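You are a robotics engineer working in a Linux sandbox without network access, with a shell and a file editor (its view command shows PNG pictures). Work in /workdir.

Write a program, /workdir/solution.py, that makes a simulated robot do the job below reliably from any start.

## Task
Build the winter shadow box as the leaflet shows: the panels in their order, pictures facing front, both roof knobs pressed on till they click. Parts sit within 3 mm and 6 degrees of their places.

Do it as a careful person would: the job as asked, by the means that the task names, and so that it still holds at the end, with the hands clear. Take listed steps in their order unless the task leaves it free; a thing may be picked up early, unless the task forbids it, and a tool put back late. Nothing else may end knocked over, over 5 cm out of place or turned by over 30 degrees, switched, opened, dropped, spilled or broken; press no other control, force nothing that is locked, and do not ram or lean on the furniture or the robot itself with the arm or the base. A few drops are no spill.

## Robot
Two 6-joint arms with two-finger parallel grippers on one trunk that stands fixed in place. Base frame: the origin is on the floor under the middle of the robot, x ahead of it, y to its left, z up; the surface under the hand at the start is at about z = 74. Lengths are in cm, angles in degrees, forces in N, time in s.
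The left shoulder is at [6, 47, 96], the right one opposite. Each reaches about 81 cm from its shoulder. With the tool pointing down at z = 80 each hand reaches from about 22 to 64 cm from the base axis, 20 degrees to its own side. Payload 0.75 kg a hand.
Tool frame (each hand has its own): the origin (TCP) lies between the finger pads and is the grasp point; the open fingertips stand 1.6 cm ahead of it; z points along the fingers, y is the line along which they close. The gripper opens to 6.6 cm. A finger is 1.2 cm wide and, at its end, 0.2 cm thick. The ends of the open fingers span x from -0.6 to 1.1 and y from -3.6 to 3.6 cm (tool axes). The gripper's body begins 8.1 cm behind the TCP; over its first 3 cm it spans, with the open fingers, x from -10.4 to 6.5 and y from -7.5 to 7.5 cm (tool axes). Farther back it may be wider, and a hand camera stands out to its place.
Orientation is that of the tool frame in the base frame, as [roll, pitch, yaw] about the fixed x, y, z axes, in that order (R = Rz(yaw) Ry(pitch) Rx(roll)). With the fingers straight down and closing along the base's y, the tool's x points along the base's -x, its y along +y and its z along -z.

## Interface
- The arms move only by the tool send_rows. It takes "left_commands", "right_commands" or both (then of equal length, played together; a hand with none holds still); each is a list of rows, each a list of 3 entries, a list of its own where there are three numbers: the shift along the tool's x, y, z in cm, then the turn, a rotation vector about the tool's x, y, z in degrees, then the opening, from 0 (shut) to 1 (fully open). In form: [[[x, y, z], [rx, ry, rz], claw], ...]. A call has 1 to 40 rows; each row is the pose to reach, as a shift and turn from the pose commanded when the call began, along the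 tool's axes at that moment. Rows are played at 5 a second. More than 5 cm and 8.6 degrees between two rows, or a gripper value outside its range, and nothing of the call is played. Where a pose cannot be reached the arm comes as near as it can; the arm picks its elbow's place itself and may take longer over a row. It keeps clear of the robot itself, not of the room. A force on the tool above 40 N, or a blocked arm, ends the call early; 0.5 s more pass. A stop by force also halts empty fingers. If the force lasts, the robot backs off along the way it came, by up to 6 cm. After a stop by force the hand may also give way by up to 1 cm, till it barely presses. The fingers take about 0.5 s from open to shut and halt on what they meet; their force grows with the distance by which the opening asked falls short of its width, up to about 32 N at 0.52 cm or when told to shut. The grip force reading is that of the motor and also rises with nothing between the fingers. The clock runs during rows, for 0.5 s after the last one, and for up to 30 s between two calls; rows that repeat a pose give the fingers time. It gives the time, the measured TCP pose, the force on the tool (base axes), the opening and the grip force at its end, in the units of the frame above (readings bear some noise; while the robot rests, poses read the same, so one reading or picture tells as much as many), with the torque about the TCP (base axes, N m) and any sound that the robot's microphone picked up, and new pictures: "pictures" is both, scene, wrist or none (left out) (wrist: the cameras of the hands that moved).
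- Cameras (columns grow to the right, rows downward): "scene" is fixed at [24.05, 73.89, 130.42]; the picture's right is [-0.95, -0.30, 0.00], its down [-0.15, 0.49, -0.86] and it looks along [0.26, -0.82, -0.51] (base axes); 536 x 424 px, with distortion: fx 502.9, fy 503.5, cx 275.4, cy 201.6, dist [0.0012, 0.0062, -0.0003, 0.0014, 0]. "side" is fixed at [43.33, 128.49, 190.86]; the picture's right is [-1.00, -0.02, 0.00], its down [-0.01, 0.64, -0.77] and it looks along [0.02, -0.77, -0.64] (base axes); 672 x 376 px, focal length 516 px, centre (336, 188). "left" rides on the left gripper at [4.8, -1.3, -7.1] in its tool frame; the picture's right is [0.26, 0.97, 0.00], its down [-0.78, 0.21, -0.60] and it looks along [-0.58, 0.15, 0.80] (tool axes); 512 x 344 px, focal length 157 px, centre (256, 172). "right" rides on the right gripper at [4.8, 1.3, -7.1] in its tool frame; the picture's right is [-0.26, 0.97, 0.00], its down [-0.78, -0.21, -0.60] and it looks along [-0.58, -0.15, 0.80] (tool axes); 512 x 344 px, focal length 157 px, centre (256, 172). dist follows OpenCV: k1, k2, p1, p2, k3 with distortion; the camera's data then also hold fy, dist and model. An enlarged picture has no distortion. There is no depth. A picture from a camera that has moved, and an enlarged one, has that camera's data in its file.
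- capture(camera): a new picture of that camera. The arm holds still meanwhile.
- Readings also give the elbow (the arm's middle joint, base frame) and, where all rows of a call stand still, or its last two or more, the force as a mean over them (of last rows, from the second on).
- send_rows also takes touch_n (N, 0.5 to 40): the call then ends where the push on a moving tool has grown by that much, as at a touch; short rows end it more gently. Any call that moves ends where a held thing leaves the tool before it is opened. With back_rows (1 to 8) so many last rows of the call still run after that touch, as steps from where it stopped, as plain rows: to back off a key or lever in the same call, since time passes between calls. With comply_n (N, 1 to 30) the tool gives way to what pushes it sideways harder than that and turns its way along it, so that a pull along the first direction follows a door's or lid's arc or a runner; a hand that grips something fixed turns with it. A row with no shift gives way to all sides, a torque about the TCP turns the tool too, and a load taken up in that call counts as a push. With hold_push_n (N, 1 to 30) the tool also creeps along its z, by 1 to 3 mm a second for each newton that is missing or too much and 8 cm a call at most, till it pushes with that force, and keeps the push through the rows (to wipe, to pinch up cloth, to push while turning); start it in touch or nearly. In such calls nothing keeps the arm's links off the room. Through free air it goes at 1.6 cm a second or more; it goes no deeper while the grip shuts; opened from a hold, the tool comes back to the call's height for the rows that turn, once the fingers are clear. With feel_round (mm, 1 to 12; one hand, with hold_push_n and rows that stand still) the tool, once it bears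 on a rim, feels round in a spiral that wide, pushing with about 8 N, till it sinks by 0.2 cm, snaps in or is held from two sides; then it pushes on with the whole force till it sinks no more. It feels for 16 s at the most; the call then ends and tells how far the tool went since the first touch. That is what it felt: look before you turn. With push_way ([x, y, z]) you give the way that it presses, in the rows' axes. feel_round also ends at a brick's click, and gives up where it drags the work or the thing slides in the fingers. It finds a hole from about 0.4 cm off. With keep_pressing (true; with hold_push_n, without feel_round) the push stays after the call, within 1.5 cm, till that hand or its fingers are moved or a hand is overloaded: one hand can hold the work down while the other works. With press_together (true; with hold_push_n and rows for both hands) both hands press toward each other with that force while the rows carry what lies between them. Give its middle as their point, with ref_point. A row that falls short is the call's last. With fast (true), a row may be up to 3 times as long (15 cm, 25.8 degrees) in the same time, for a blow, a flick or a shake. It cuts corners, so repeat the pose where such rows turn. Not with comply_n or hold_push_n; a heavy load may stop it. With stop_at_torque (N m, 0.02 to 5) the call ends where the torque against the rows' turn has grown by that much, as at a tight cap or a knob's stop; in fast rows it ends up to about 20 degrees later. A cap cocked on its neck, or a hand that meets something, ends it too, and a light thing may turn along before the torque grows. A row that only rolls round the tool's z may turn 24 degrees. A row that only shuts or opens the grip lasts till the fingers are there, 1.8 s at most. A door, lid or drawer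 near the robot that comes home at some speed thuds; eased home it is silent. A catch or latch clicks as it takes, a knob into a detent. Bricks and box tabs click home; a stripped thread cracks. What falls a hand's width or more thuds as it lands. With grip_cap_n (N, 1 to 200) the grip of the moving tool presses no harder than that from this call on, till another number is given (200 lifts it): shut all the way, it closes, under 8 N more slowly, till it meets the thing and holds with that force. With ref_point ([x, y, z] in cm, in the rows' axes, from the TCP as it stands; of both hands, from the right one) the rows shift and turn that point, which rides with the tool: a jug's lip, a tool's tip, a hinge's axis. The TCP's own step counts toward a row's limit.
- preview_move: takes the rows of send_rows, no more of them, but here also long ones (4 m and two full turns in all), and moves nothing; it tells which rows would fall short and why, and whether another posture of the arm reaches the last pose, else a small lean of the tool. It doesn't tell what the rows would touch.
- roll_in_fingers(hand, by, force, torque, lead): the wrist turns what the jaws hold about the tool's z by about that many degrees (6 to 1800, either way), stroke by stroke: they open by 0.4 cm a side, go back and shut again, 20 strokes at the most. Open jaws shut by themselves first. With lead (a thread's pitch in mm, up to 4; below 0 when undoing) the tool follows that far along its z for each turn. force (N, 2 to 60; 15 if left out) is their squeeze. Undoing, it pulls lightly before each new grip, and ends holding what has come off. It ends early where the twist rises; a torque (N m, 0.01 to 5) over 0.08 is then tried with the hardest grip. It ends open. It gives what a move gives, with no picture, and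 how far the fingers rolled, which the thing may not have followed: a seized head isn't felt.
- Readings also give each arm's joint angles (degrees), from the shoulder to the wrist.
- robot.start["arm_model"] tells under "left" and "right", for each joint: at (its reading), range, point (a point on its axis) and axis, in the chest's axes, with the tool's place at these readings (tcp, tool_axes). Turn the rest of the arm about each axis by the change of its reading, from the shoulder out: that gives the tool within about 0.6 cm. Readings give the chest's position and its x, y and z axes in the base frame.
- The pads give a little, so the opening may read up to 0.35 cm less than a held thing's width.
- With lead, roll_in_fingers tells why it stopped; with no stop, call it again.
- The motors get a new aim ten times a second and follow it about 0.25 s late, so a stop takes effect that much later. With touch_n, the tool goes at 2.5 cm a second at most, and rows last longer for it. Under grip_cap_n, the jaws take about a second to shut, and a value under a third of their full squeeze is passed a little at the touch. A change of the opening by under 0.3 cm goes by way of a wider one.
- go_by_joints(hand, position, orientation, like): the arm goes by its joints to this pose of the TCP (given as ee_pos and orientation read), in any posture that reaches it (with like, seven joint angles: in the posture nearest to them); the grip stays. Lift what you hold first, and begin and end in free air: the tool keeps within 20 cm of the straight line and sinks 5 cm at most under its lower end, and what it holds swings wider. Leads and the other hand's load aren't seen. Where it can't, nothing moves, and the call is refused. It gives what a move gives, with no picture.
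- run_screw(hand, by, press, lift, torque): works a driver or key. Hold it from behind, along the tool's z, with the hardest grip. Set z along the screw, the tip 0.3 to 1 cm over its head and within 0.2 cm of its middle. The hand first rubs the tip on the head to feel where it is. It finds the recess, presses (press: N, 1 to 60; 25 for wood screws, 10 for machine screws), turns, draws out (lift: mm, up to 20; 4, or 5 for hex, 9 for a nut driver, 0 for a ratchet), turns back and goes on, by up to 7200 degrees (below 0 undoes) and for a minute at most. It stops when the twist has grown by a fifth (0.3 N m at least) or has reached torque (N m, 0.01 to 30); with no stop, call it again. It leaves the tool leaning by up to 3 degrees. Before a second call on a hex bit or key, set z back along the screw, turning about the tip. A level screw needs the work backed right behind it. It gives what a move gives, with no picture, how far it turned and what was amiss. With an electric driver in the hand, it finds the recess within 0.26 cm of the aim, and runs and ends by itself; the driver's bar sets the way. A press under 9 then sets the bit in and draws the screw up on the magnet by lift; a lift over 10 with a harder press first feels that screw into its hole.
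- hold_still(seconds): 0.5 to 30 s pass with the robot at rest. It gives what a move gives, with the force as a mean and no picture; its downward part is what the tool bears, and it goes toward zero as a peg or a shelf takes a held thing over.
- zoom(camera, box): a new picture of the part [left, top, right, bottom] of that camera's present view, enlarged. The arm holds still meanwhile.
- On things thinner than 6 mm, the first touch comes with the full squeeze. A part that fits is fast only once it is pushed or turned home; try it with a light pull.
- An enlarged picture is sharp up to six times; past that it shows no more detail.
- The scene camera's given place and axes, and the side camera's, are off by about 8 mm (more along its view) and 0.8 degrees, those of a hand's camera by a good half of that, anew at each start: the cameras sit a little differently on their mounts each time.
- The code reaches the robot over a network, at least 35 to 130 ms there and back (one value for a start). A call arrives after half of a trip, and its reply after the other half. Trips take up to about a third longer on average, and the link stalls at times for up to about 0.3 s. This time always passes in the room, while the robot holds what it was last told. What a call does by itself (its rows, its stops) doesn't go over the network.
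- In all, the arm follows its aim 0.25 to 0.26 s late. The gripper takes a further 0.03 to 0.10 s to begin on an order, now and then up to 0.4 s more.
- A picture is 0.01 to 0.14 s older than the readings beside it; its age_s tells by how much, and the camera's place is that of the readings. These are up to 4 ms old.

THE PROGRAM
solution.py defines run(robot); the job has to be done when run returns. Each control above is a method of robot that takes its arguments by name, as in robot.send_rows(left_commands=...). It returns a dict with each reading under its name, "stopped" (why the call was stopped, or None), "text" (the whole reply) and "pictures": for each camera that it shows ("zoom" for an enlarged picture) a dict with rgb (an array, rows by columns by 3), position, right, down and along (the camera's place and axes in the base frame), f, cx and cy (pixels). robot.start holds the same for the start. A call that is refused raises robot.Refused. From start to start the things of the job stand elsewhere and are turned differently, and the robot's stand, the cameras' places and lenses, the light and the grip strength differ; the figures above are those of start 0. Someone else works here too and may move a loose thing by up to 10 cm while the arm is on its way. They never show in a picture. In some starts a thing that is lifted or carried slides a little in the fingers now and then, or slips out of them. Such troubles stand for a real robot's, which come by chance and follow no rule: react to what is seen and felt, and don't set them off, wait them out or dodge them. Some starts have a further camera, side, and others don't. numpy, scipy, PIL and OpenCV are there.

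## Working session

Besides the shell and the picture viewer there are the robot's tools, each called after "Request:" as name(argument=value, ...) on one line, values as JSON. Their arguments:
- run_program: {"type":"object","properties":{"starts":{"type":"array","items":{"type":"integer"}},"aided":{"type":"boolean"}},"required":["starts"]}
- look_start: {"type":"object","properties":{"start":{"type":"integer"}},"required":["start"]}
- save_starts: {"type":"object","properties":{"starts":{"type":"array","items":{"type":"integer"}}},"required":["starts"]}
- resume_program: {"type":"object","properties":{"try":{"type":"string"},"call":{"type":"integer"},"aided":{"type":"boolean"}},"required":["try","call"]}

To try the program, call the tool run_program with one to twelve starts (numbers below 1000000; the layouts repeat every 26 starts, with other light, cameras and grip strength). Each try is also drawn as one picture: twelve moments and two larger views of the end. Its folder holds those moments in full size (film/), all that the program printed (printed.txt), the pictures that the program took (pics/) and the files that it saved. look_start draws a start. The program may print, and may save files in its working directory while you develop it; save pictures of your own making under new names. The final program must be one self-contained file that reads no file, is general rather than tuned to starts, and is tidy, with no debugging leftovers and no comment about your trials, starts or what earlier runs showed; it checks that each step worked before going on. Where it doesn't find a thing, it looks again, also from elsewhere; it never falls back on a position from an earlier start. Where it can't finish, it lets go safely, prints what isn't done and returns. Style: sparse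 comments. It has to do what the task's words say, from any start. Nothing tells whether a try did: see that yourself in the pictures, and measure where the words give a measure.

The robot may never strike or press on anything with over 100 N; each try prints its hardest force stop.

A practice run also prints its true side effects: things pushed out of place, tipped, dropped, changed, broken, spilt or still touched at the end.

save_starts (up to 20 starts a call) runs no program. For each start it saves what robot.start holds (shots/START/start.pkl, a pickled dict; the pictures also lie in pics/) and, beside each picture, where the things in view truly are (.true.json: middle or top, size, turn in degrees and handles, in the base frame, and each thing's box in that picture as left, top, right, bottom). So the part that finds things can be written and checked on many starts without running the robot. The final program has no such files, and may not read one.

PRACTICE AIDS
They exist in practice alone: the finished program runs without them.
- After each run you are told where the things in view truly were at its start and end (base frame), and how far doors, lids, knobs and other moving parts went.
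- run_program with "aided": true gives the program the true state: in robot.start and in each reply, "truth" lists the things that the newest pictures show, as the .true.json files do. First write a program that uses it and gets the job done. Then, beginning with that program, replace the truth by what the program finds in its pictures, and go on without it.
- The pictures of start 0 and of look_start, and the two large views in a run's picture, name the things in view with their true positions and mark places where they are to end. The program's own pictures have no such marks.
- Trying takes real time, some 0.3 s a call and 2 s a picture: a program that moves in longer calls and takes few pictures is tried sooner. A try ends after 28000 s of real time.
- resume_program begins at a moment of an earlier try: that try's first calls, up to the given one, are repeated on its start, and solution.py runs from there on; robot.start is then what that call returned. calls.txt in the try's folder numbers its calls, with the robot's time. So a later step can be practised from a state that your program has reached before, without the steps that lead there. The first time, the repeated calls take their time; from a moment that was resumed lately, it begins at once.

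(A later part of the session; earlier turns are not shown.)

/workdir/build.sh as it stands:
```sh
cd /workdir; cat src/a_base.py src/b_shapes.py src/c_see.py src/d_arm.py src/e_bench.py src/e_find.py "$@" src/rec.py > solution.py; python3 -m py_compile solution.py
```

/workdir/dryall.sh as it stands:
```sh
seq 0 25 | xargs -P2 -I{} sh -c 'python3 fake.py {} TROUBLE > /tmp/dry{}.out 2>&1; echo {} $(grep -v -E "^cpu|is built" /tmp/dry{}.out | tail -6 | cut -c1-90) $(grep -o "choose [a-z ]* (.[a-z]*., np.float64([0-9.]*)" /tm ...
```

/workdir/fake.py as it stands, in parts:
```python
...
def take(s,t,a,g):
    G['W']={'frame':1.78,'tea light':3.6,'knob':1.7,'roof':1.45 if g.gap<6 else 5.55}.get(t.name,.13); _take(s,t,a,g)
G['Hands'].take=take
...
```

```bash
cd /workdir && cat src/a_base.py src/e_bench.py src/e_find.py
```

```text
import contextlib
import functools
import itertools
import math

import cv2
import numpy as np
from scipy import ndimage, optimize, spatial
from scipy.spatial.transform import Rotation

X, Y, Z = np.eye(3)
SIDE = {"left": 1, "right": -1}


def unit(v):
    v = np.asarray(v, float)
    return v / (np.linalg.norm(v, axis=-1, keepdims=True) + 1e-12)


def rot(axis, deg):
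    return cv2.Rodrigues(unit(axis) * math.radians(deg))[0]


def rotvec(R):
    return Rotation.from_matrix(R).as_rotvec()


def pose(p=(0, 0, 0), R=None):
    T = np.eye(4)
    T[:3, 3] = p
    if R is not None:
        T[:3, :3] = R
    return T


def inv(T):
    return pose(-T[:3, :3].T @ T[:3, 3], T[:3, :3].T)


def apply(T, pts):
    return np.asarray(pts, float) @ T[:3, :3].T + T[:3, 3]


def step(v):
    """The pose made of a shift v[:3] and a rotation vector v[3:]."""
    return pose(v[:3], cv2.Rodrigues(np.asarray(v[3:], float))[0])


def twist(T):
    return np.r_[T[:3, 3], rotvec(T[:3, :3])]


def shifted(T, d):
    return pose(T[:3, 3] + np.asarray(d, float), T[:3, :3])


def apart(A, B):
    """Distance (cm) and angle (degrees) between two poses."""
    v = twist(inv(A) @ B)
    return np.linalg.norm(v[:3]), math.degrees(np.linalg.norm(v[3:]))


def between(A, B, s):
    return A @ step(s * twist(inv(A) @ B))


def yaw_of(T):
    return math.degrees(math.atan2(T[1, 0], T[0, 0]))


def wrap(deg):
    return (deg + 180) % 360 - 180


# ---------------------------------------------------------------- the bench

DOWN = np.diag([-1.0, 1, -1])
TIPS = np.array([0.42, 0, 1.6])
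STAND = np.array([(17, y, z) for y in np.arange(-60, 60, 1.5) for z in (78, 81, 84)])  # the front of the robot's own stand


def facing(z, x):
    """Tool axes that point along z, with the camera side towards x."""
    z = unit(z)
    y = unit(np.cross(z, x))
    return np.c_[np.cross(y, z), y, z]


def tips_at(p, R):
    return pose(np.asarray(p, float) - R @ TIPS, R)


def corners_of(thing):
    return apply(thing.world(), thing.shape.corners.reshape(-1, 3))


class Bench:
    """The robot, what it knows of the things before it, and its ways to look and to get about."""

    def __init__(self, robot):
        self.robot, self.belief = robot, Belief()
        self.table = self.belief.add("table")
        self.belief.put(self.table, pose((0, 0, 74)), spread((0, 0, 0.3), 0))
        self.left, self.right = self.arms = [Arm(robot, name, self.belief) for name in SIDE]
        self.left.both = self.right.both = self.arms
        add = self.belief.add
        self.board, self.frame, self.roof = add("board", board_shape()), add("frame", frame_shape()), add("roof", roof_shape())
        self.panels = [add(name + " panel", panel_shape(name)) for name in PANELS]
        self.lights = [add("tea light", light_shape()) for _ in RINGS]
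        self.knobs = [add("knob", knob_shape()) for _ in PEGS]
        self.things = [self.board, self.frame, self.roof] + self.panels + self.lights + self.knobs
        self.sought, self.missed, self.board_missed = list(self.things), [], False
        self.frame.need = 0.55  # its grooves also fit fairly well when shifted by a few

    def other(self, arm):
        return self.left if arm is self.right else self.right

    def on_mat(self, pts):
        """How far points lie inside the mat's edge."""
        if not self.board.known:
            return np.ones(len(pts))
        return ((38.5, 15) - np.abs(apply(inv(self.board.world()), pts)[:, :2])).min(1)

    def ground(self, pts):
        return self.table.T[2, 3] + MAT_TOP * (self.on_mat(pts) > -0.3)

    def lay(self, thing, x, y, yaw, cm, deg):
        """Believe a thing to lie on the table, the mat or the mat's edge, within cm and deg."""
        T, size = pose((x, y, 0), rot(Z, yaw)), np.ptp(thing.shape.skin[:, 0])
        inside, middle = self.on_mat(apply(T, thing.shape.skin)).max(), self.on_mat(T[None, :3, 3])[0]
        askew = inside > -cm and middle < cm + 0.3
        T[2, 3] = MAT_TOP * (0.6 if askew else middle > 0)
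        tilt = min(5, 25 / size) if askew else 0.05
        self.belief.put(thing, T, spread((cm, cm, 0.25 if askew else 0.02), (tilt, tilt, deg)), self.table)
        thing.buried = 0.0

    # ------------------------------------------------------------ room to move

    def obstacles(self, arm=None, without=()):
        """Points on all that an arm must keep clear of."""
        skip = set(without) | {arm}
        pts = [apply(n.world(), n.shape.skin) for n in self.things if n.known and not skip & set(n.chain())]
        if arm and self.other(arm) not in skip:
            other = self.other(arm)
            joints = links(other.shoulder, other.q)[1]
            ball = 4.5 * np.vstack([np.eye(3), -np.eye(3)])
            pts += [apply(other.T, other.shape.skin[::3]), (np.linspace(joints[2], joints[3], 12)[:, None] + ball).reshape(-1, 3)]
        return np.concatenate(pts + [STAND])

    def room(self, shape, T, pts, floor=True):
        """The gap between a shape at a pose and the nearest of the points or the ground, up to 3 cm."""
        corners = apply(T, shape.corners.reshape(-1, 3))
        least = min(3.0, (corners[:, 2] - self.ground(corners)).min() + 0.2) if floor else 3.0
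        near = apply(inv(T), pts[((pts > corners.min(0) - 3) & (pts < corners.max(0) + 3)).all(1)])
        return (shape.solids[..., :3] @ near.T + shape.solids[..., 3:]).max(1).min(initial=least)

    def route(self, arm, goal):
        """Readings by which an arm gets to a goal, clear of everything."""
        pts, hand = self.obstacles(arm), gripper_shape(round(max(arm.gap, 6.6 * arm.grip), 1), arm.side)

        def room(q):
            T = arm.pose_at(q)
            load = self.room(arm.held.shape, T @ arm.held.T, pts) if arm.held else 3
            return min(self.room(hand, T, pts), load)

        ends = [(q, room(q)) for q in (arm.q, goal)]

        def clear(a, b):
            n = int(np.abs(b - a) @ (55, 55, 45, 25, 25, 14) / 1.5) + 2
            for s in self.belief.rng.permutation(np.linspace(0, 1, n)):
                q = a + s * (b - a)
                if room(q) < min([2.2] + [min(0.65 * r, r - 0.1) + 3 * np.abs(q - end).sum() for end, r in ends]):
                    return False
            return True

        if clear(arm.q, goal):
            return [goal]
        for attempt in range(150):
            vias = []
            for end in (arm.q, goal):
                lift = self.belief.rng.uniform(0, 0.3 + 0.004 * attempt)
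                via = end + lift * np.array([0, -1, 0.4, 0, 0.4, 0]) + self.belief.rng.normal(size=6) * 0.003 * attempt
                vias.append(np.clip(via, *LIMITS))
            way = [arm.q] + vias + [goal]
            if all(clear(a, b) for a, b in zip(way, way[1:])):
                return way[1:]
        raise Trouble("no free way for the %s arm" % arm.name)

    def travel(self, arm, T):
        goal = arm.joints(T)
        if goal is None:
            raise Trouble("the %s arm cannot reach" % arm.name)
        for pace in (3, 1.5):
            stopped = arm.swing(self.route(arm, goal), pace)
            arm.feel()
            if not stopped:
                return
        raise Trouble("the %s arm was stopped: %s" % (arm.name, stopped))

    def aside(self, arm):
        """Take an arm out of the other's way."""
        T = tips_at((27, 33 * arm.side, 101), facing((0.2, 0, -1), -X))
        if apart(arm.T, T)[0] > 6:
            self.travel(arm, T)

    # ------------------------------------------------------------ looking

    def view(self, arm, pts=None, margin=1.0):
        """A picture from a hand, enlarged to show the points, or else all that lies clear of the fingers."""
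        lens, size = arm.lens, np.array(arm.lens["rgb"].shape[1::-1], float)
        lo, hi = size * (0.2266, 0), size * (0.7734, 0.5465)
        if pts is not None:
            P = apply(inv(arm.camera.world()), np.reshape(pts, (-1, 3)))
            depth = np.maximum(P[:, 2:], 2)
            uv, pad = lens["f"] * P[:, :2] / depth + (lens["cx"], lens["cy"]), lens["f"] * margin / depth
            lo, hi = np.clip((uv - pad).min(0), 0, size), np.clip((uv + pad).max(0), 0, size)
        half = size / 2 * np.clip(((hi - lo) / size).max(), 1 / 6, 0.9)
        mid = np.clip((lo + hi) / 2, half, size - half)
        box = np.round(np.r_[mid - half, mid + half], 1).tolist()
        return self.taken(arm, self.robot.zoom(camera=arm.name, box=box)["pictures"]["zoom"])

    def taken(self, arm, pic):
        """The joints creep at rest, so each picture's own place counts as a reading."""
        arm.follow(camera_pose(pic) @ inv(arm.mount), arm.q)
        return View(pic, arm.camera)

    def study(self, view, things=None):
        """Fit the known things to a picture; tells those that were seen."""
        seen, self.missed = self.belief.match(view, [n for n in things or self.things if not set(n.chain()) & set(self.sought)])
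        note("  look", view.camera.name, {n.name: round(float(s), 2) for n, s in seen.items()}, "MISSED %s" % [n.name for n in self.missed] if self.missed else "")
        if self.board in self.missed and self.board_missed:
            self.sought.append(self.board)
        if self.board in (*seen, *self.missed):
            self.board_missed = self.board in self.missed
        return seen

    def slide(self, arm, much=1.0):
        """Allow that a held thing has slid in the fingers."""
        self.belief.shake([arm.held], much * spread((0.35, 0.03, 0.35), (0.4, 3, 0.4)), arm.T @ pose(TIPS))

    def jolt(self, cm):
        """Allow that the board has been dragged, with all that lies on it."""
        things = [n for n in self.things if n.parent is self.table and self.on_mat(corners_of(n)).max() > 0]
        self.belief.shake(things, spread((cm, cm, 0), (0, 0, 1.5 * cm)), self.board.world())

    def look(self, arm, pts=None, margin=1.0, things=None):
        return self.study(self.view(arm, pts, margin), things)

    def viewpoint(self, at, eye, up=Z):
        """The tool pose that has its camera at eye and sees a point clear of the fingers."""
        return pose(eye, facing(np.subtract(at, eye), up) @ rot(Y, 5)) @ pose((-4.8, 0, 7.1))

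    def calibrate(self, arm):
        """Learn from the fingertips where the camera truly sits on the hand."""
        good = 0
        for attempt, gap in enumerate((6.6, 3.5, 5, 3.5, 6.6, 4)):
            if attempt % 2 == 0:
                self.travel(arm, tips_at((30 + attempt, 36 * arm.side, 92), facing((0.1 * attempt, 0.1 * arm.side, -1), arm.side * Y)))
            for _ in range(2):
                arm.fingers(gap, pictures="wrist")
            tips = arm.shape.edges[:, :6].reshape(-1, 3)
            seen, _ = self.belief.match(self.view(arm, apply(arm.T, tips), 0.8), [arm])
            good += arm in seen
            note("  fingers", arm.name, seen.values(), arm.camera.T[:3, 3])
            if good == 2:
                return
        raise Trouble("the %s camera does not show its fingers" % arm.name)


# ---------------------------------------------------------------- finding things

# Camera places, and the points of the table seen from there, for the left arm; the right arm's are mirrored.
OUTLOOKS = [((36, 22, 122), (50, 22)), ((36, 18, 121), (54, 0)), ((36, 22, 122), (36, 12)), ((36, 22, 122), (66, 22)),
            ((44, 42, 116), (58, 38)), ((44, 42, 116), (38, 38)), ((30, 14, 117), (26, 8)), ((34, 34, 117), (28, 32)),
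            ((35, 6, 112), (62, 0)), ((35, 6, 112), (40, 0))]
IN_SLOT = spread((0.12, 0.04, 0.02), (2.5, 0.1, 0.3))


class Finder(Bench):

    def __init__(self, robot):
        super().__init__(robot)
        self.votes, self.counts = np.zeros((len(SLOTS), len(PANELS))), np.zeros(len(SLOTS))

    def candidates(self, view, thing, yaws, level, part):
        """The places on the ground at which a thing, with that part of it in view, best fits a picture's edges."""
        back, pitch = inv(view.camera.world()), 0.3 * 2 ** level
        solids = np.concatenate([p for n, p in self.belief.blocks(view).items() if thing not in n.chain()])
        pixels = np.moveaxis(np.mgrid[2:view.size[0]:4, 2:view.size[1]:4], 0, -1)
        clear = np.pad(~hidden(200 * view.rays(pixels.reshape(-1, 2)), solids).reshape(pixels.shape[:2]), 1)
        spots = np.moveaxis(np.mgrid[18:73 if thing is self.frame else 80:pitch, -70:60:pitch, 0:1], 0, -1).reshape(-1, 3)
        spots[:, 2] = self.ground(spots) if thing is not self.board else self.table.T[2, 3] + MAT_TOP
        P = apply(back, spots)
        near = (P[:, 2] > 5) & view.inside(view.project(P), 200 if thing is self.board else 0)
        spots, found = spots[near], []
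        cells = np.floor(spots[:, :2] / 15) @ (100, 1)
        for group in (spots[cells == c] for c in np.unique(cells)):
            mid = group.mean(0)
            for yaw in yaws:
                T = back @ pose(mid, rot(Z, yaw))
                S = outline(thing.shape, T, view, 2 ** level + 1, 300)
                S = chosen(S, S["kind"] != LINE)
                S = chosen(S, np.unique(np.linspace(0, len(S["uv"]) - 1, 60 * (level + 1) if len(S["uv"]) else 0).astype(int)))
                if not thing.shape.convex:
                    S = chosen(S, ~hidden(S["pts"], planes_in(T, thing.shape.solids, -0.04)))
                uv = view.project(S["pts"] + ((group - mid) @ back[:3, :3].T)[:, None])
                shown = clear[tuple(np.moveaxis(np.clip(uv // 4 + 1, 0, np.subtract(clear.shape, 1)).astype(int), -1, 0))]
                score = (view.rough_score(uv, S["normal"], S["paint"], level) * shown).sum(1) / (shown.sum(1) + 0.2 * shown.shape[1] + 1)
                score[shown.sum(1) < part * shown.shape[1]] = 0
                found += [(score[i], *group[i, :2], yaw) for i in np.argsort(-score)[:25] if score[i] > 0.02]
        best = []
        for score, x, y, yaw in sorted(found, reverse=True):
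            if len(best) < 6 and all(math.hypot(x - u, y - v) > 3 * pitch or abs(wrap(yaw - w)) > 20 for u, v, w in best):
                best.append((x, y, yaw))
                note("    cand", thing.name, round(score, 3), np.array(best[-1]))
        return best

    def locate(self, view, thing):
        """Search a picture for a thing; tells whether it is there."""
        yaws, level, part, need, merit = {self.board: (range(-120, -59, 3), 3, 0.3, 0.55, 80), self.frame: (range(0, 360, 8), 2, 0.75, 0.65, 80),
                                          self.roof: (range(0, 180, 5), 1, 0.75, 0.68, 20)}.get(thing, ([0], 0, 0.8, 0.62, 2.5))

        def suppose(x, y, yaw):
            if thing is self.board:
                self.belief.put(thing, pose((x, y, MAT_TOP), rot(Z, yaw)), spread((2, 2, 0), (0, 0, 2.5)), self.table)
            else:
                self.lay(thing, x, y, yaw, 0.3 * 2 ** level + 0.2, 4 * (len(yaws) > 1))

        before, fits = thing.known and (*thing.world()[:2, 3], yaw_of(thing.world())), []
        for place in self.candidates(view, thing, yaws, level, part) + [before] * (thing is self.board and thing.known):
            suppose(*place)
            fit = self.belief.fit(view, [thing])
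            if fit:
                note("    fit", thing.name, np.array(place), fit["count"], fit["share"], round(fit["merit"], 1))
            if fit and fit["merit"] > merit and fit["share"][0] > need:
                fits.append((fit["merit"], place))
        if fits and thing is self.frame:
            # The walls look alike from both ends; the picture must tell on which the rings lie.
            x, y, yaw = max(fits)[1]
            other = (*apply(pose((x, y, 0), rot(Z, yaw)), (0, 2 * PEGS[0][1], 0))[:2], yaw + 180)
            suppose(*other)
            fits = [max(fits), ((self.belief.fit(view, [thing]) or {"merit": 0})["merit"], other)]
            note("    ends", fits)
            fits *= int(abs(fits[0][0] - fits[1][0]) > 20)
        if fits:
            suppose(*max(fits)[1])
            self.belief.match(view, [thing])
            self.sought.remove(thing)
            note("found", thing.name, truly(self, thing))
        elif before:
            suppose(*before)
        else:
            thing.known = False
        return bool(fits)

    def sort_panels(self, view):
        """Tell by their colours which panel stands in which slot."""
        rim = np.array([(x, 0, z) for x in np.linspace(-5.7, 5.7, 20) for z in np.linspace(2, 9.3, 13) if abs(x) > 5.5 or z > 9])
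        for panel, slot in zip(self.panels, SLOTS):
            self.belief.put(panel, pose((*slot, 0)), IN_SLOT, self.board)
        back, blocks = inv(view.camera.world()), self.belief.blocks(view)
        for i, panel in enumerate(self.panels):
            pts = apply(back @ panel.world(), rim)
            pts = pts[(pts[:, 2] > 5) & view.inside(view.project(pts))]
            pts = pts[~hidden(pts, np.concatenate([p for n, p in blocks.items() if n is not panel]))]
            if len(pts):
                colours = view.read(view.project(pts)[None])[0]
                self.votes[i] += [likeness(colours, PAINTS.index(name)).sum() for name in PANELS]
                self.counts[i] += len(pts)
        shares = self.votes / np.maximum(self.counts, 1)[:, None]
        slots, names = optimize.linear_sum_assignment(shares, maximize=True)
        note("slots", self.counts, names, shares[slots, names], np.sort(shares, 1)[:, -2])
        if self.counts.min() >= 25 and shares[slots, names].min() > 0.25:
            for i, j in zip(slots, names):
                self.belief.put(self.panels[j], pose((*SLOTS[i], 0)), IN_SLOT, self.board)
                self.sought.remove(self.panels[j])

    def scan(self, view):
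        """Search a picture for all that is sought."""
        if self.board in self.sought and not self.locate(view, self.board):
            return
        self.study(view)
        self.sought += [n for n in self.missed if n in self.lights + self.knobs + [self.roof] and n.parent is self.table]
        if set(self.panels) <= set(self.sought):
            self.sort_panels(view)
        for thing in list(self.sought):
            if thing not in self.panels + [self.board] and (thing is not self.roof or self.frame not in self.sought):
                self.locate(view, thing)

    def find(self, *things):
        """Look from one place after another until the things are found."""
        self.sought += [n for n in things if n not in self.sought]
        outlooks = [(arm, np.multiply(eye, (1, arm.side, 1)), np.array([x, y * arm.side, self.table.T[2, 3]]))
                    for eye, (x, y) in OUTLOOKS for arm in self.arms if not arm.held]
        if things[0].known:
            last = things[0].world()[:3, 3]
            outlooks += [(arm, np.array([min(last[0], 44), last[1] + 9 * arm.side, 112]), last) for arm in self.arms if not arm.held]
            outlooks.sort(key=lambda o: np.linalg.norm((o[2] - last) * (1, 0.4, 0)) - 0.05 * o[0].side * last[1])
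        for arm, eye, at in outlooks + outlooks[:6]:
            try:
                if abs(eye[1]) < 15 or arm.side * self.other(arm).T[1, 3] > -15:
                    self.aside(self.other(arm))
                arm.grip = 1.0
                self.travel(arm, self.viewpoint(at, eye, -X))
            except Trouble:
                continue
            self.scan(self.view(arm))
            if not set(things) & set(self.sought):
                return
        raise Trouble("the %s is not to be found" % next(n.name for n in things if n in self.sought))

    def survey(self):
        """Find everything, then look again from lower down to learn how the arms truly stand."""
        for arm in self.arms:
            self.calibrate(arm)
        try:
            self.find(*self.things)
        except Trouble:
            if {self.board, self.frame, *self.panels} & set(self.sought):
                raise
        for arm in self.arms:
            self.aside(self.other(arm))
            y = np.clip(self.board.T[1, 3], -6, 6)
            for at, eye, up in (((52, y + 14 * arm.side, 77), (34, 26 * arm.side, 108), -X), ((52, y + 8 * arm.side, 77), (40, 30 * arm.side, 106), Z)):
                with contextlib.suppress(Trouble):
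                    self.travel(arm, self.viewpoint(at, eye, up))
                    self.look(arm)

    def sight(self, arm, thing):
        """Look at a thing from close by; one that is not there is sought anew."""
        for doubt in (0.3, 1.2):
            if thing.parent is self.table:
                self.belief.loosen(thing, spread((doubt, doubt, 0), (0, 0, 4 * doubt)))
            elif thing.parent is self.board:
                self.belief.loosen(thing, IN_SLOT)
                self.jolt(0.8 * (doubt > 1))
            elif thing.parent in self.arms:
                self.slide(thing.parent, 2 * doubt)
            if thing in self.look(arm, corners_of(thing), 2 + 2 * doubt):
                return
        if thing.parent is self.board:
            self.sought += [self.board] * (self.board not in self.sought)
        elif thing not in self.panels:
            self.sought.append(thing)
        raise Trouble("the %s is not where it was" % thing.name)
```

```bash
cd /workdir && sed -i 's/get(t.name,.13); _take(s,t,a,g)/get(t.name,.13); return _take(s,t,a,g)/' fake.py && sh build.sh src/f_job.py && sh dryall.sh
```

```text
0 7.1;1 7.1;2 7.1;3 7.3;4 7.1;5 15.8;6 7.9;7 7.1;8 7.1;9 7.1;10 7.6;11 8.0;12 11.4;13 7.1;14 9.3;15 13.8;16 13.2;17 7.0;18 7.1;19 7.1;20 7.1;21 7.1;22 7.1;23 11.2;24 7.8;25 8.3;
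```

```bash
cd /workdir && cat src/d_arm.py
```

```text
# ---------------------------------------------------------------- the arms

UPPER, FORE, HAND = 30.58, 30.0, 19.97
LIMITS = np.radians([[-170, -150, 14, -120, 8, -172], [170, -9.2, 158, 120, 124, 172]])
GIVE = 1 / np.repeat([10500, 2500], 3)  # of each joint, in radians per N cm
FLANGE = np.array([-Z, Y, X]).T


def turned(i, a):
    c, s = math.cos(a), math.sin(a)
    return np.array(([[1, 0, 0], [0, c, -s], [0, s, c]], [[c, 0, s], [0, 1, 0], [-s, 0, c]], [[c, -s, 0], [s, c, 0], [0, 0, 1]])[i])


def links(shoulder, q):
    """The tool's pose, and a point on each joint's axis and that axis."""
    R, p, points, axes = np.eye(3), shoulder, [], []
    for i, a, length in zip((2, 1, 1, 0, 1, 0), q, (0, UPPER, FORE, 0, HAND, 0)):
        points.append(p)
        axes.append(R[:, i])
        R = R @ turned(i, a)
        p = p + length * R[:, 0]
    return pose(p, R @ FLANGE), np.array(points), np.array(axes)


def joints_for(shoulder, T, near):
    """The joint angles for a tool pose, nearest to the given ones; None if out of reach."""
    w = T[:3, 3] - HAND * T[:3, 2] - shoulder
    d = np.linalg.norm(w)
    if not 10 < d < UPPER + FORE:
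        return None
    bend = math.acos((d * d - UPPER ** 2 - FORE ** 2) / (2 * UPPER * FORE))
    lift = math.asin(w[2] / d) + math.asin(FORE * math.sin(bend) / d)
    az = math.atan2(w[1], w[0])
    M = (turned(2, az) @ turned(1, bend - lift)).T @ T[:3, :3] @ FLANGE.T
    pitch, options = math.acos(np.clip(M[0, 0], -1, 1)), []
    for s in (1, -1):
        q = np.array([az, -lift, bend, math.atan2(s * M[1, 0], -s * M[2, 0]), s * pitch, math.atan2(s * M[0, 1], s * M[0, 2])])
        options.append(near + (q - near + math.pi) % (2 * math.pi) - math.pi)
    return min(options, key=lambda q: np.abs(q - near).sum())


def jacobian(shoulder, q):
    """The tool's twist, in its own axes, for a turn of each joint."""
    T, points, axes = links(shoulder, q)
    return np.vstack([(np.cross(axes, T[:3, 3] - points) @ T[:3, :3]).T, (axes @ T[:3, :3]).T])


def lag(q, way):
    """How far each joint rests behind its command when driven one way (1) or the other (-1); the arm's weight adds to it."""
    out = (math.cos(q[1]) + math.cos(q[1] + q[2])) / 2 - 0.8
    return np.radians([0, -0.75 - 2.5 * out, out, 0, -0.1 - 0.7 * out, 0] + way * (0.14, 1.15 + 1.1 * out, 0.38, 0.16, 0.2, 0.17))


def tool_reading(reply, name):
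    return pose(reply[name + "_ee_pos"], Rotation.from_euler("xyz", reply[name + "_orientation"], degrees=True).as_matrix())


def camera_pose(pic):
    u, _, v = np.linalg.svd(np.c_[pic["right"], pic["down"], pic["along"]])
    return pose(pic["position"], u @ v)


class Trouble(Exception):
    """A step did not work."""


class Arm(Node):
    """An arm. As a node it is the true tool pose: the joints' readings with unknown offsets, and some slack."""

    SLACK = spread(0.12, 0.2)

    def __init__(self, robot, name, belief):
        super().__init__(name, belief.room_for(12))
        belief.nodes.append(self)
        start, self.side = robot.start, SIDE[name]
        self.robot, self.belief, self.known, self.held, self.both = robot, belief, True, None, [self]
        self.shoulder = start["chest position"] + np.array(start["arm_model"][name]["point"][1])
        self.offset, self.slack, self.q = np.zeros(6), np.zeros(6), None
        self.mount, self.mount_readings = np.eye(4), 0
        belief.loosen(self, np.r_[np.radians([1, 1.3, 1.3, 1.8, 1.5, 1.5]), self.SLACK])
        self.read(start)
        self.aim, self.grip = tool_reading(start, name), 1.0
        self.trim, self.way, self.lead = np.zeros((3, 6))
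        self.goal, self.heard, self.need = self.q, "", 0.7
        self.lens = start["pictures"][name]
        self.camera = belief.add(name + " camera")
        belief.put(self.camera, self.mount, spread((0.3, 0.3, 0.8), 0.45), self)

    def refresh(self):
        self.T = links(self.shoulder, self.q + self.offset)[0] @ step(self.slack)
        self.basis = np.hstack([jacobian(self.shoulder, self.q + self.offset), np.eye(6)])

    def commit(self, delta):
        T = self.local(delta)
        self.offset = self.offset + delta[self.cols[:6]]
        self.slack = twist(inv(links(self.shoulder, self.q + self.offset)[0]) @ T)
        self.refresh()

    def read(self, reply):
        a, s = reply[self.name + "_joint angles"], self.side
        self.reply, self.gap = reply, reply[self.name + "_finger_gap"]
        self.force = np.array(reply.get(self.name + "_mean force", reply[self.name + "_force"]))
        self.shape = gripper_shape(round(max(self.gap, 0), 2), s)
        T = tool_reading(reply, self.name)
        self.follow(T, np.radians([-s * a[0], a[1] - 78.7, a[3] - 11.3, -s * a[4], a[5], -s * a[6]]))
        if self.name in (reply.get("pictures") or {}):
            self.mount_readings += 1
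            self.mount = between(self.mount, inv(T) @ camera_pose(reply["pictures"][self.name]), 1 / self.mount_readings)

    def follow(self, T, q):
        """Take in a reading of the tool's pose, with joint angles near it."""
        miss, weight = twist(inv(links(self.shoulder, q)[0]) @ T), 1 / spread(0.005, 0.03)
        J = jacobian(self.shoulder, q) * weight[:, None]
        q = q + np.linalg.solve(J.T @ J + np.eye(6) / math.radians(0.1) ** 2, J.T @ (miss * weight))
        moved = 0 if self.q is None else np.abs(q - self.q).sum()
        if moved > 0.002:
            keep, cols = math.exp(-moved), self.cols[6:]
            self.slack = self.slack * keep
            self.belief.P[cols] *= keep
            self.belief.P[:, cols] *= keep
            self.belief.P[cols, cols] += (1 - keep ** 2) * self.SLACK ** 2 + spread(0.008, 0.03) ** 2
        self.q = q
        self.refresh()

    def pose_at(self, q):
        return links(self.shoulder, q + self.offset)[0] @ step(self.slack)

    def joints(self, T, near=None, spare=0.0):
        """The readings at which the tool truly has this pose, or None; spare keeps that many degrees off the limits."""
        near = np.array([-0.7 * self.side, -1, 1, 0, 1, 0]) if near is None else near
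        q = joints_for(self.shoulder, T @ inv(step(self.slack)), near + self.offset)
        if q is None:
            return None
        q, spare = q - self.offset, math.radians(spare)
        return q if (q > LIMITS[0] + spare).all() and (q < LIMITS[1] - spare).all() else None

    def play(self, path, hold=1, learn=True, ease=99, onward=False, **options):
        """Drive the joints through a list of readings, making up for their lag; tells why it stopped early."""
        aims, q = [self.aim], self.goal if onward else self.q
        for goal in path:
            self.way = np.clip(self.way + (goal - q) / 0.0012, -1, 1)
            self.goal = q = goal
            lead, before = self.trim + lag(q, self.way), self.lead
            aim, last, self.lead = links(self.shoulder, q + lead)[0], aims[-1], lead
            n = int(max(*np.divide(apart(last, aim), (4.6, 8)), np.degrees(np.abs(lead - before)).max() / ease)) + 1
            aims += [between(last, aim, (i + 1) / n) for i in range(n)]
        aims = aims[1:] + aims[-1:] * hold
        while aims:
            part, aims = aims[:40], aims[40:]
            rows = [twist(inv(self.aim) @ T) for T in part]
            rows = [[v[:3].tolist(), np.degrees(v[3:]).tolist(), float(self.grip)] for v in rows]
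            reply = self.robot.send_rows(**{self.name + "_commands": rows}, **options)
            for arm in self.both:
                arm.read(reply)
            self.heard += " %s" % reply.get("heard", "")
            if reply["stopped"]:
                self.aim, self.goal = tool_reading(reply, self.name), self.q
                return reply["stopped"]
            self.aim = part[-1]
        if learn and len(path):
            self.trim = self.trim - np.clip(self.q - q, -0.03, 0.03) * (0.5, 0.65, 0.45, 0.5, 0.35, 0.4)
        return None

    def line(self, goals, pace, q):
        """Readings along straight lines from q through tool poses."""
        path, T = [], self.pose_at(q)
        for goal in goals:
            n = int(max(np.divide(apart(T, goal), (pace, 2.5 * pace)))) + 1
            for i in range(n):
                q = self.joints(between(T, goal, (i + 1) / n), q)
                if q is None:
                    raise Trouble("the %s arm cannot reach" % self.name)
                path.append(q)
            T = goal
        return path

    def glide(self, *goals, pace=1.5, **options):
        return self.play(self.line(goals, pace, self.q), **options)

    def sneak(self, T):
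        """Come to a pose from just above it, each joint slowly and from one side, so that friction leaves it as expected."""
        high, q = (self.line([P], 99, self.q)[-1] for P in (shifted(T, Z), T))
        d = np.where(q > high, 1, -1) * np.maximum(np.abs(q - high), math.radians(0.35))
        self.glide(self.pose_at(q - d), pace=1, hold=0, learn=False)
        return self.play([q - d * s for s in np.linspace(1, 0, 7)[1:]], ease=0.3)

    def go_on(self, *goals, pace=0.25):
        """Go on from the last goal without correcting for where the arm has got to, as into a touch."""
        return self.play(self.line(goals, pace, self.goal), learn=False, onward=True)

    def bear(self, T, newtons):
        """Aim at a pose, and past it in such a way that the tool pushes straight down if it is held there."""
        q = self.line([T], 99, self.goal)[-1]
        q = q - newtons * GIVE * (T[2, :3] @ jacobian(self.shoulder, q)[:3])
        return self.play(list(np.linspace(self.goal, q, 4)[1:]), learn=False, onward=True)

    def relax(self):
        """Stop pushing."""
        self.play([self.q], learn=False)

    def swing(self, corners, pace=3.0):
        """Move by the joints through a list of readings, starting and ending gently."""
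        qs = np.array([self.q] + list(corners))
        qs = np.concatenate([np.linspace(a, b, 12) for a, b in zip(qs, qs[1:])])
        Ts = [self.pose_at(q) for q in qs]
        steps = [max(np.divide(apart(A, B), (pace, 2.2 * pace))) + 1e-6 for A, B in zip(Ts, Ts[1:])]
        along = np.cumsum([0] + steps)
        n = int(along[-1]) + 3
        speed = np.minimum(np.minimum(np.arange(n) + 1, n - np.arange(n)), 3)
        at = np.cumsum(speed) / speed.sum() * along[-1]
        return self.play(list(np.array([np.interp(at, along, j) for j in qs.T]).T))

    def clicked(self):
        """Whether the last thing heard was a catch taking."""
        return max(self.heard.rfind("snap"), self.heard.rfind("click")) > self.heard.rfind("pop")

    def feel(self):
        if self.held and self.gap < 0.06:
            raise Trouble("the %s has slipped from the fingers" % self.held.name)

    def fingers(self, gap, **options):
        self.grip = min(1.0, gap / 6.6)
        return self.play([], hold=3, **options)
```

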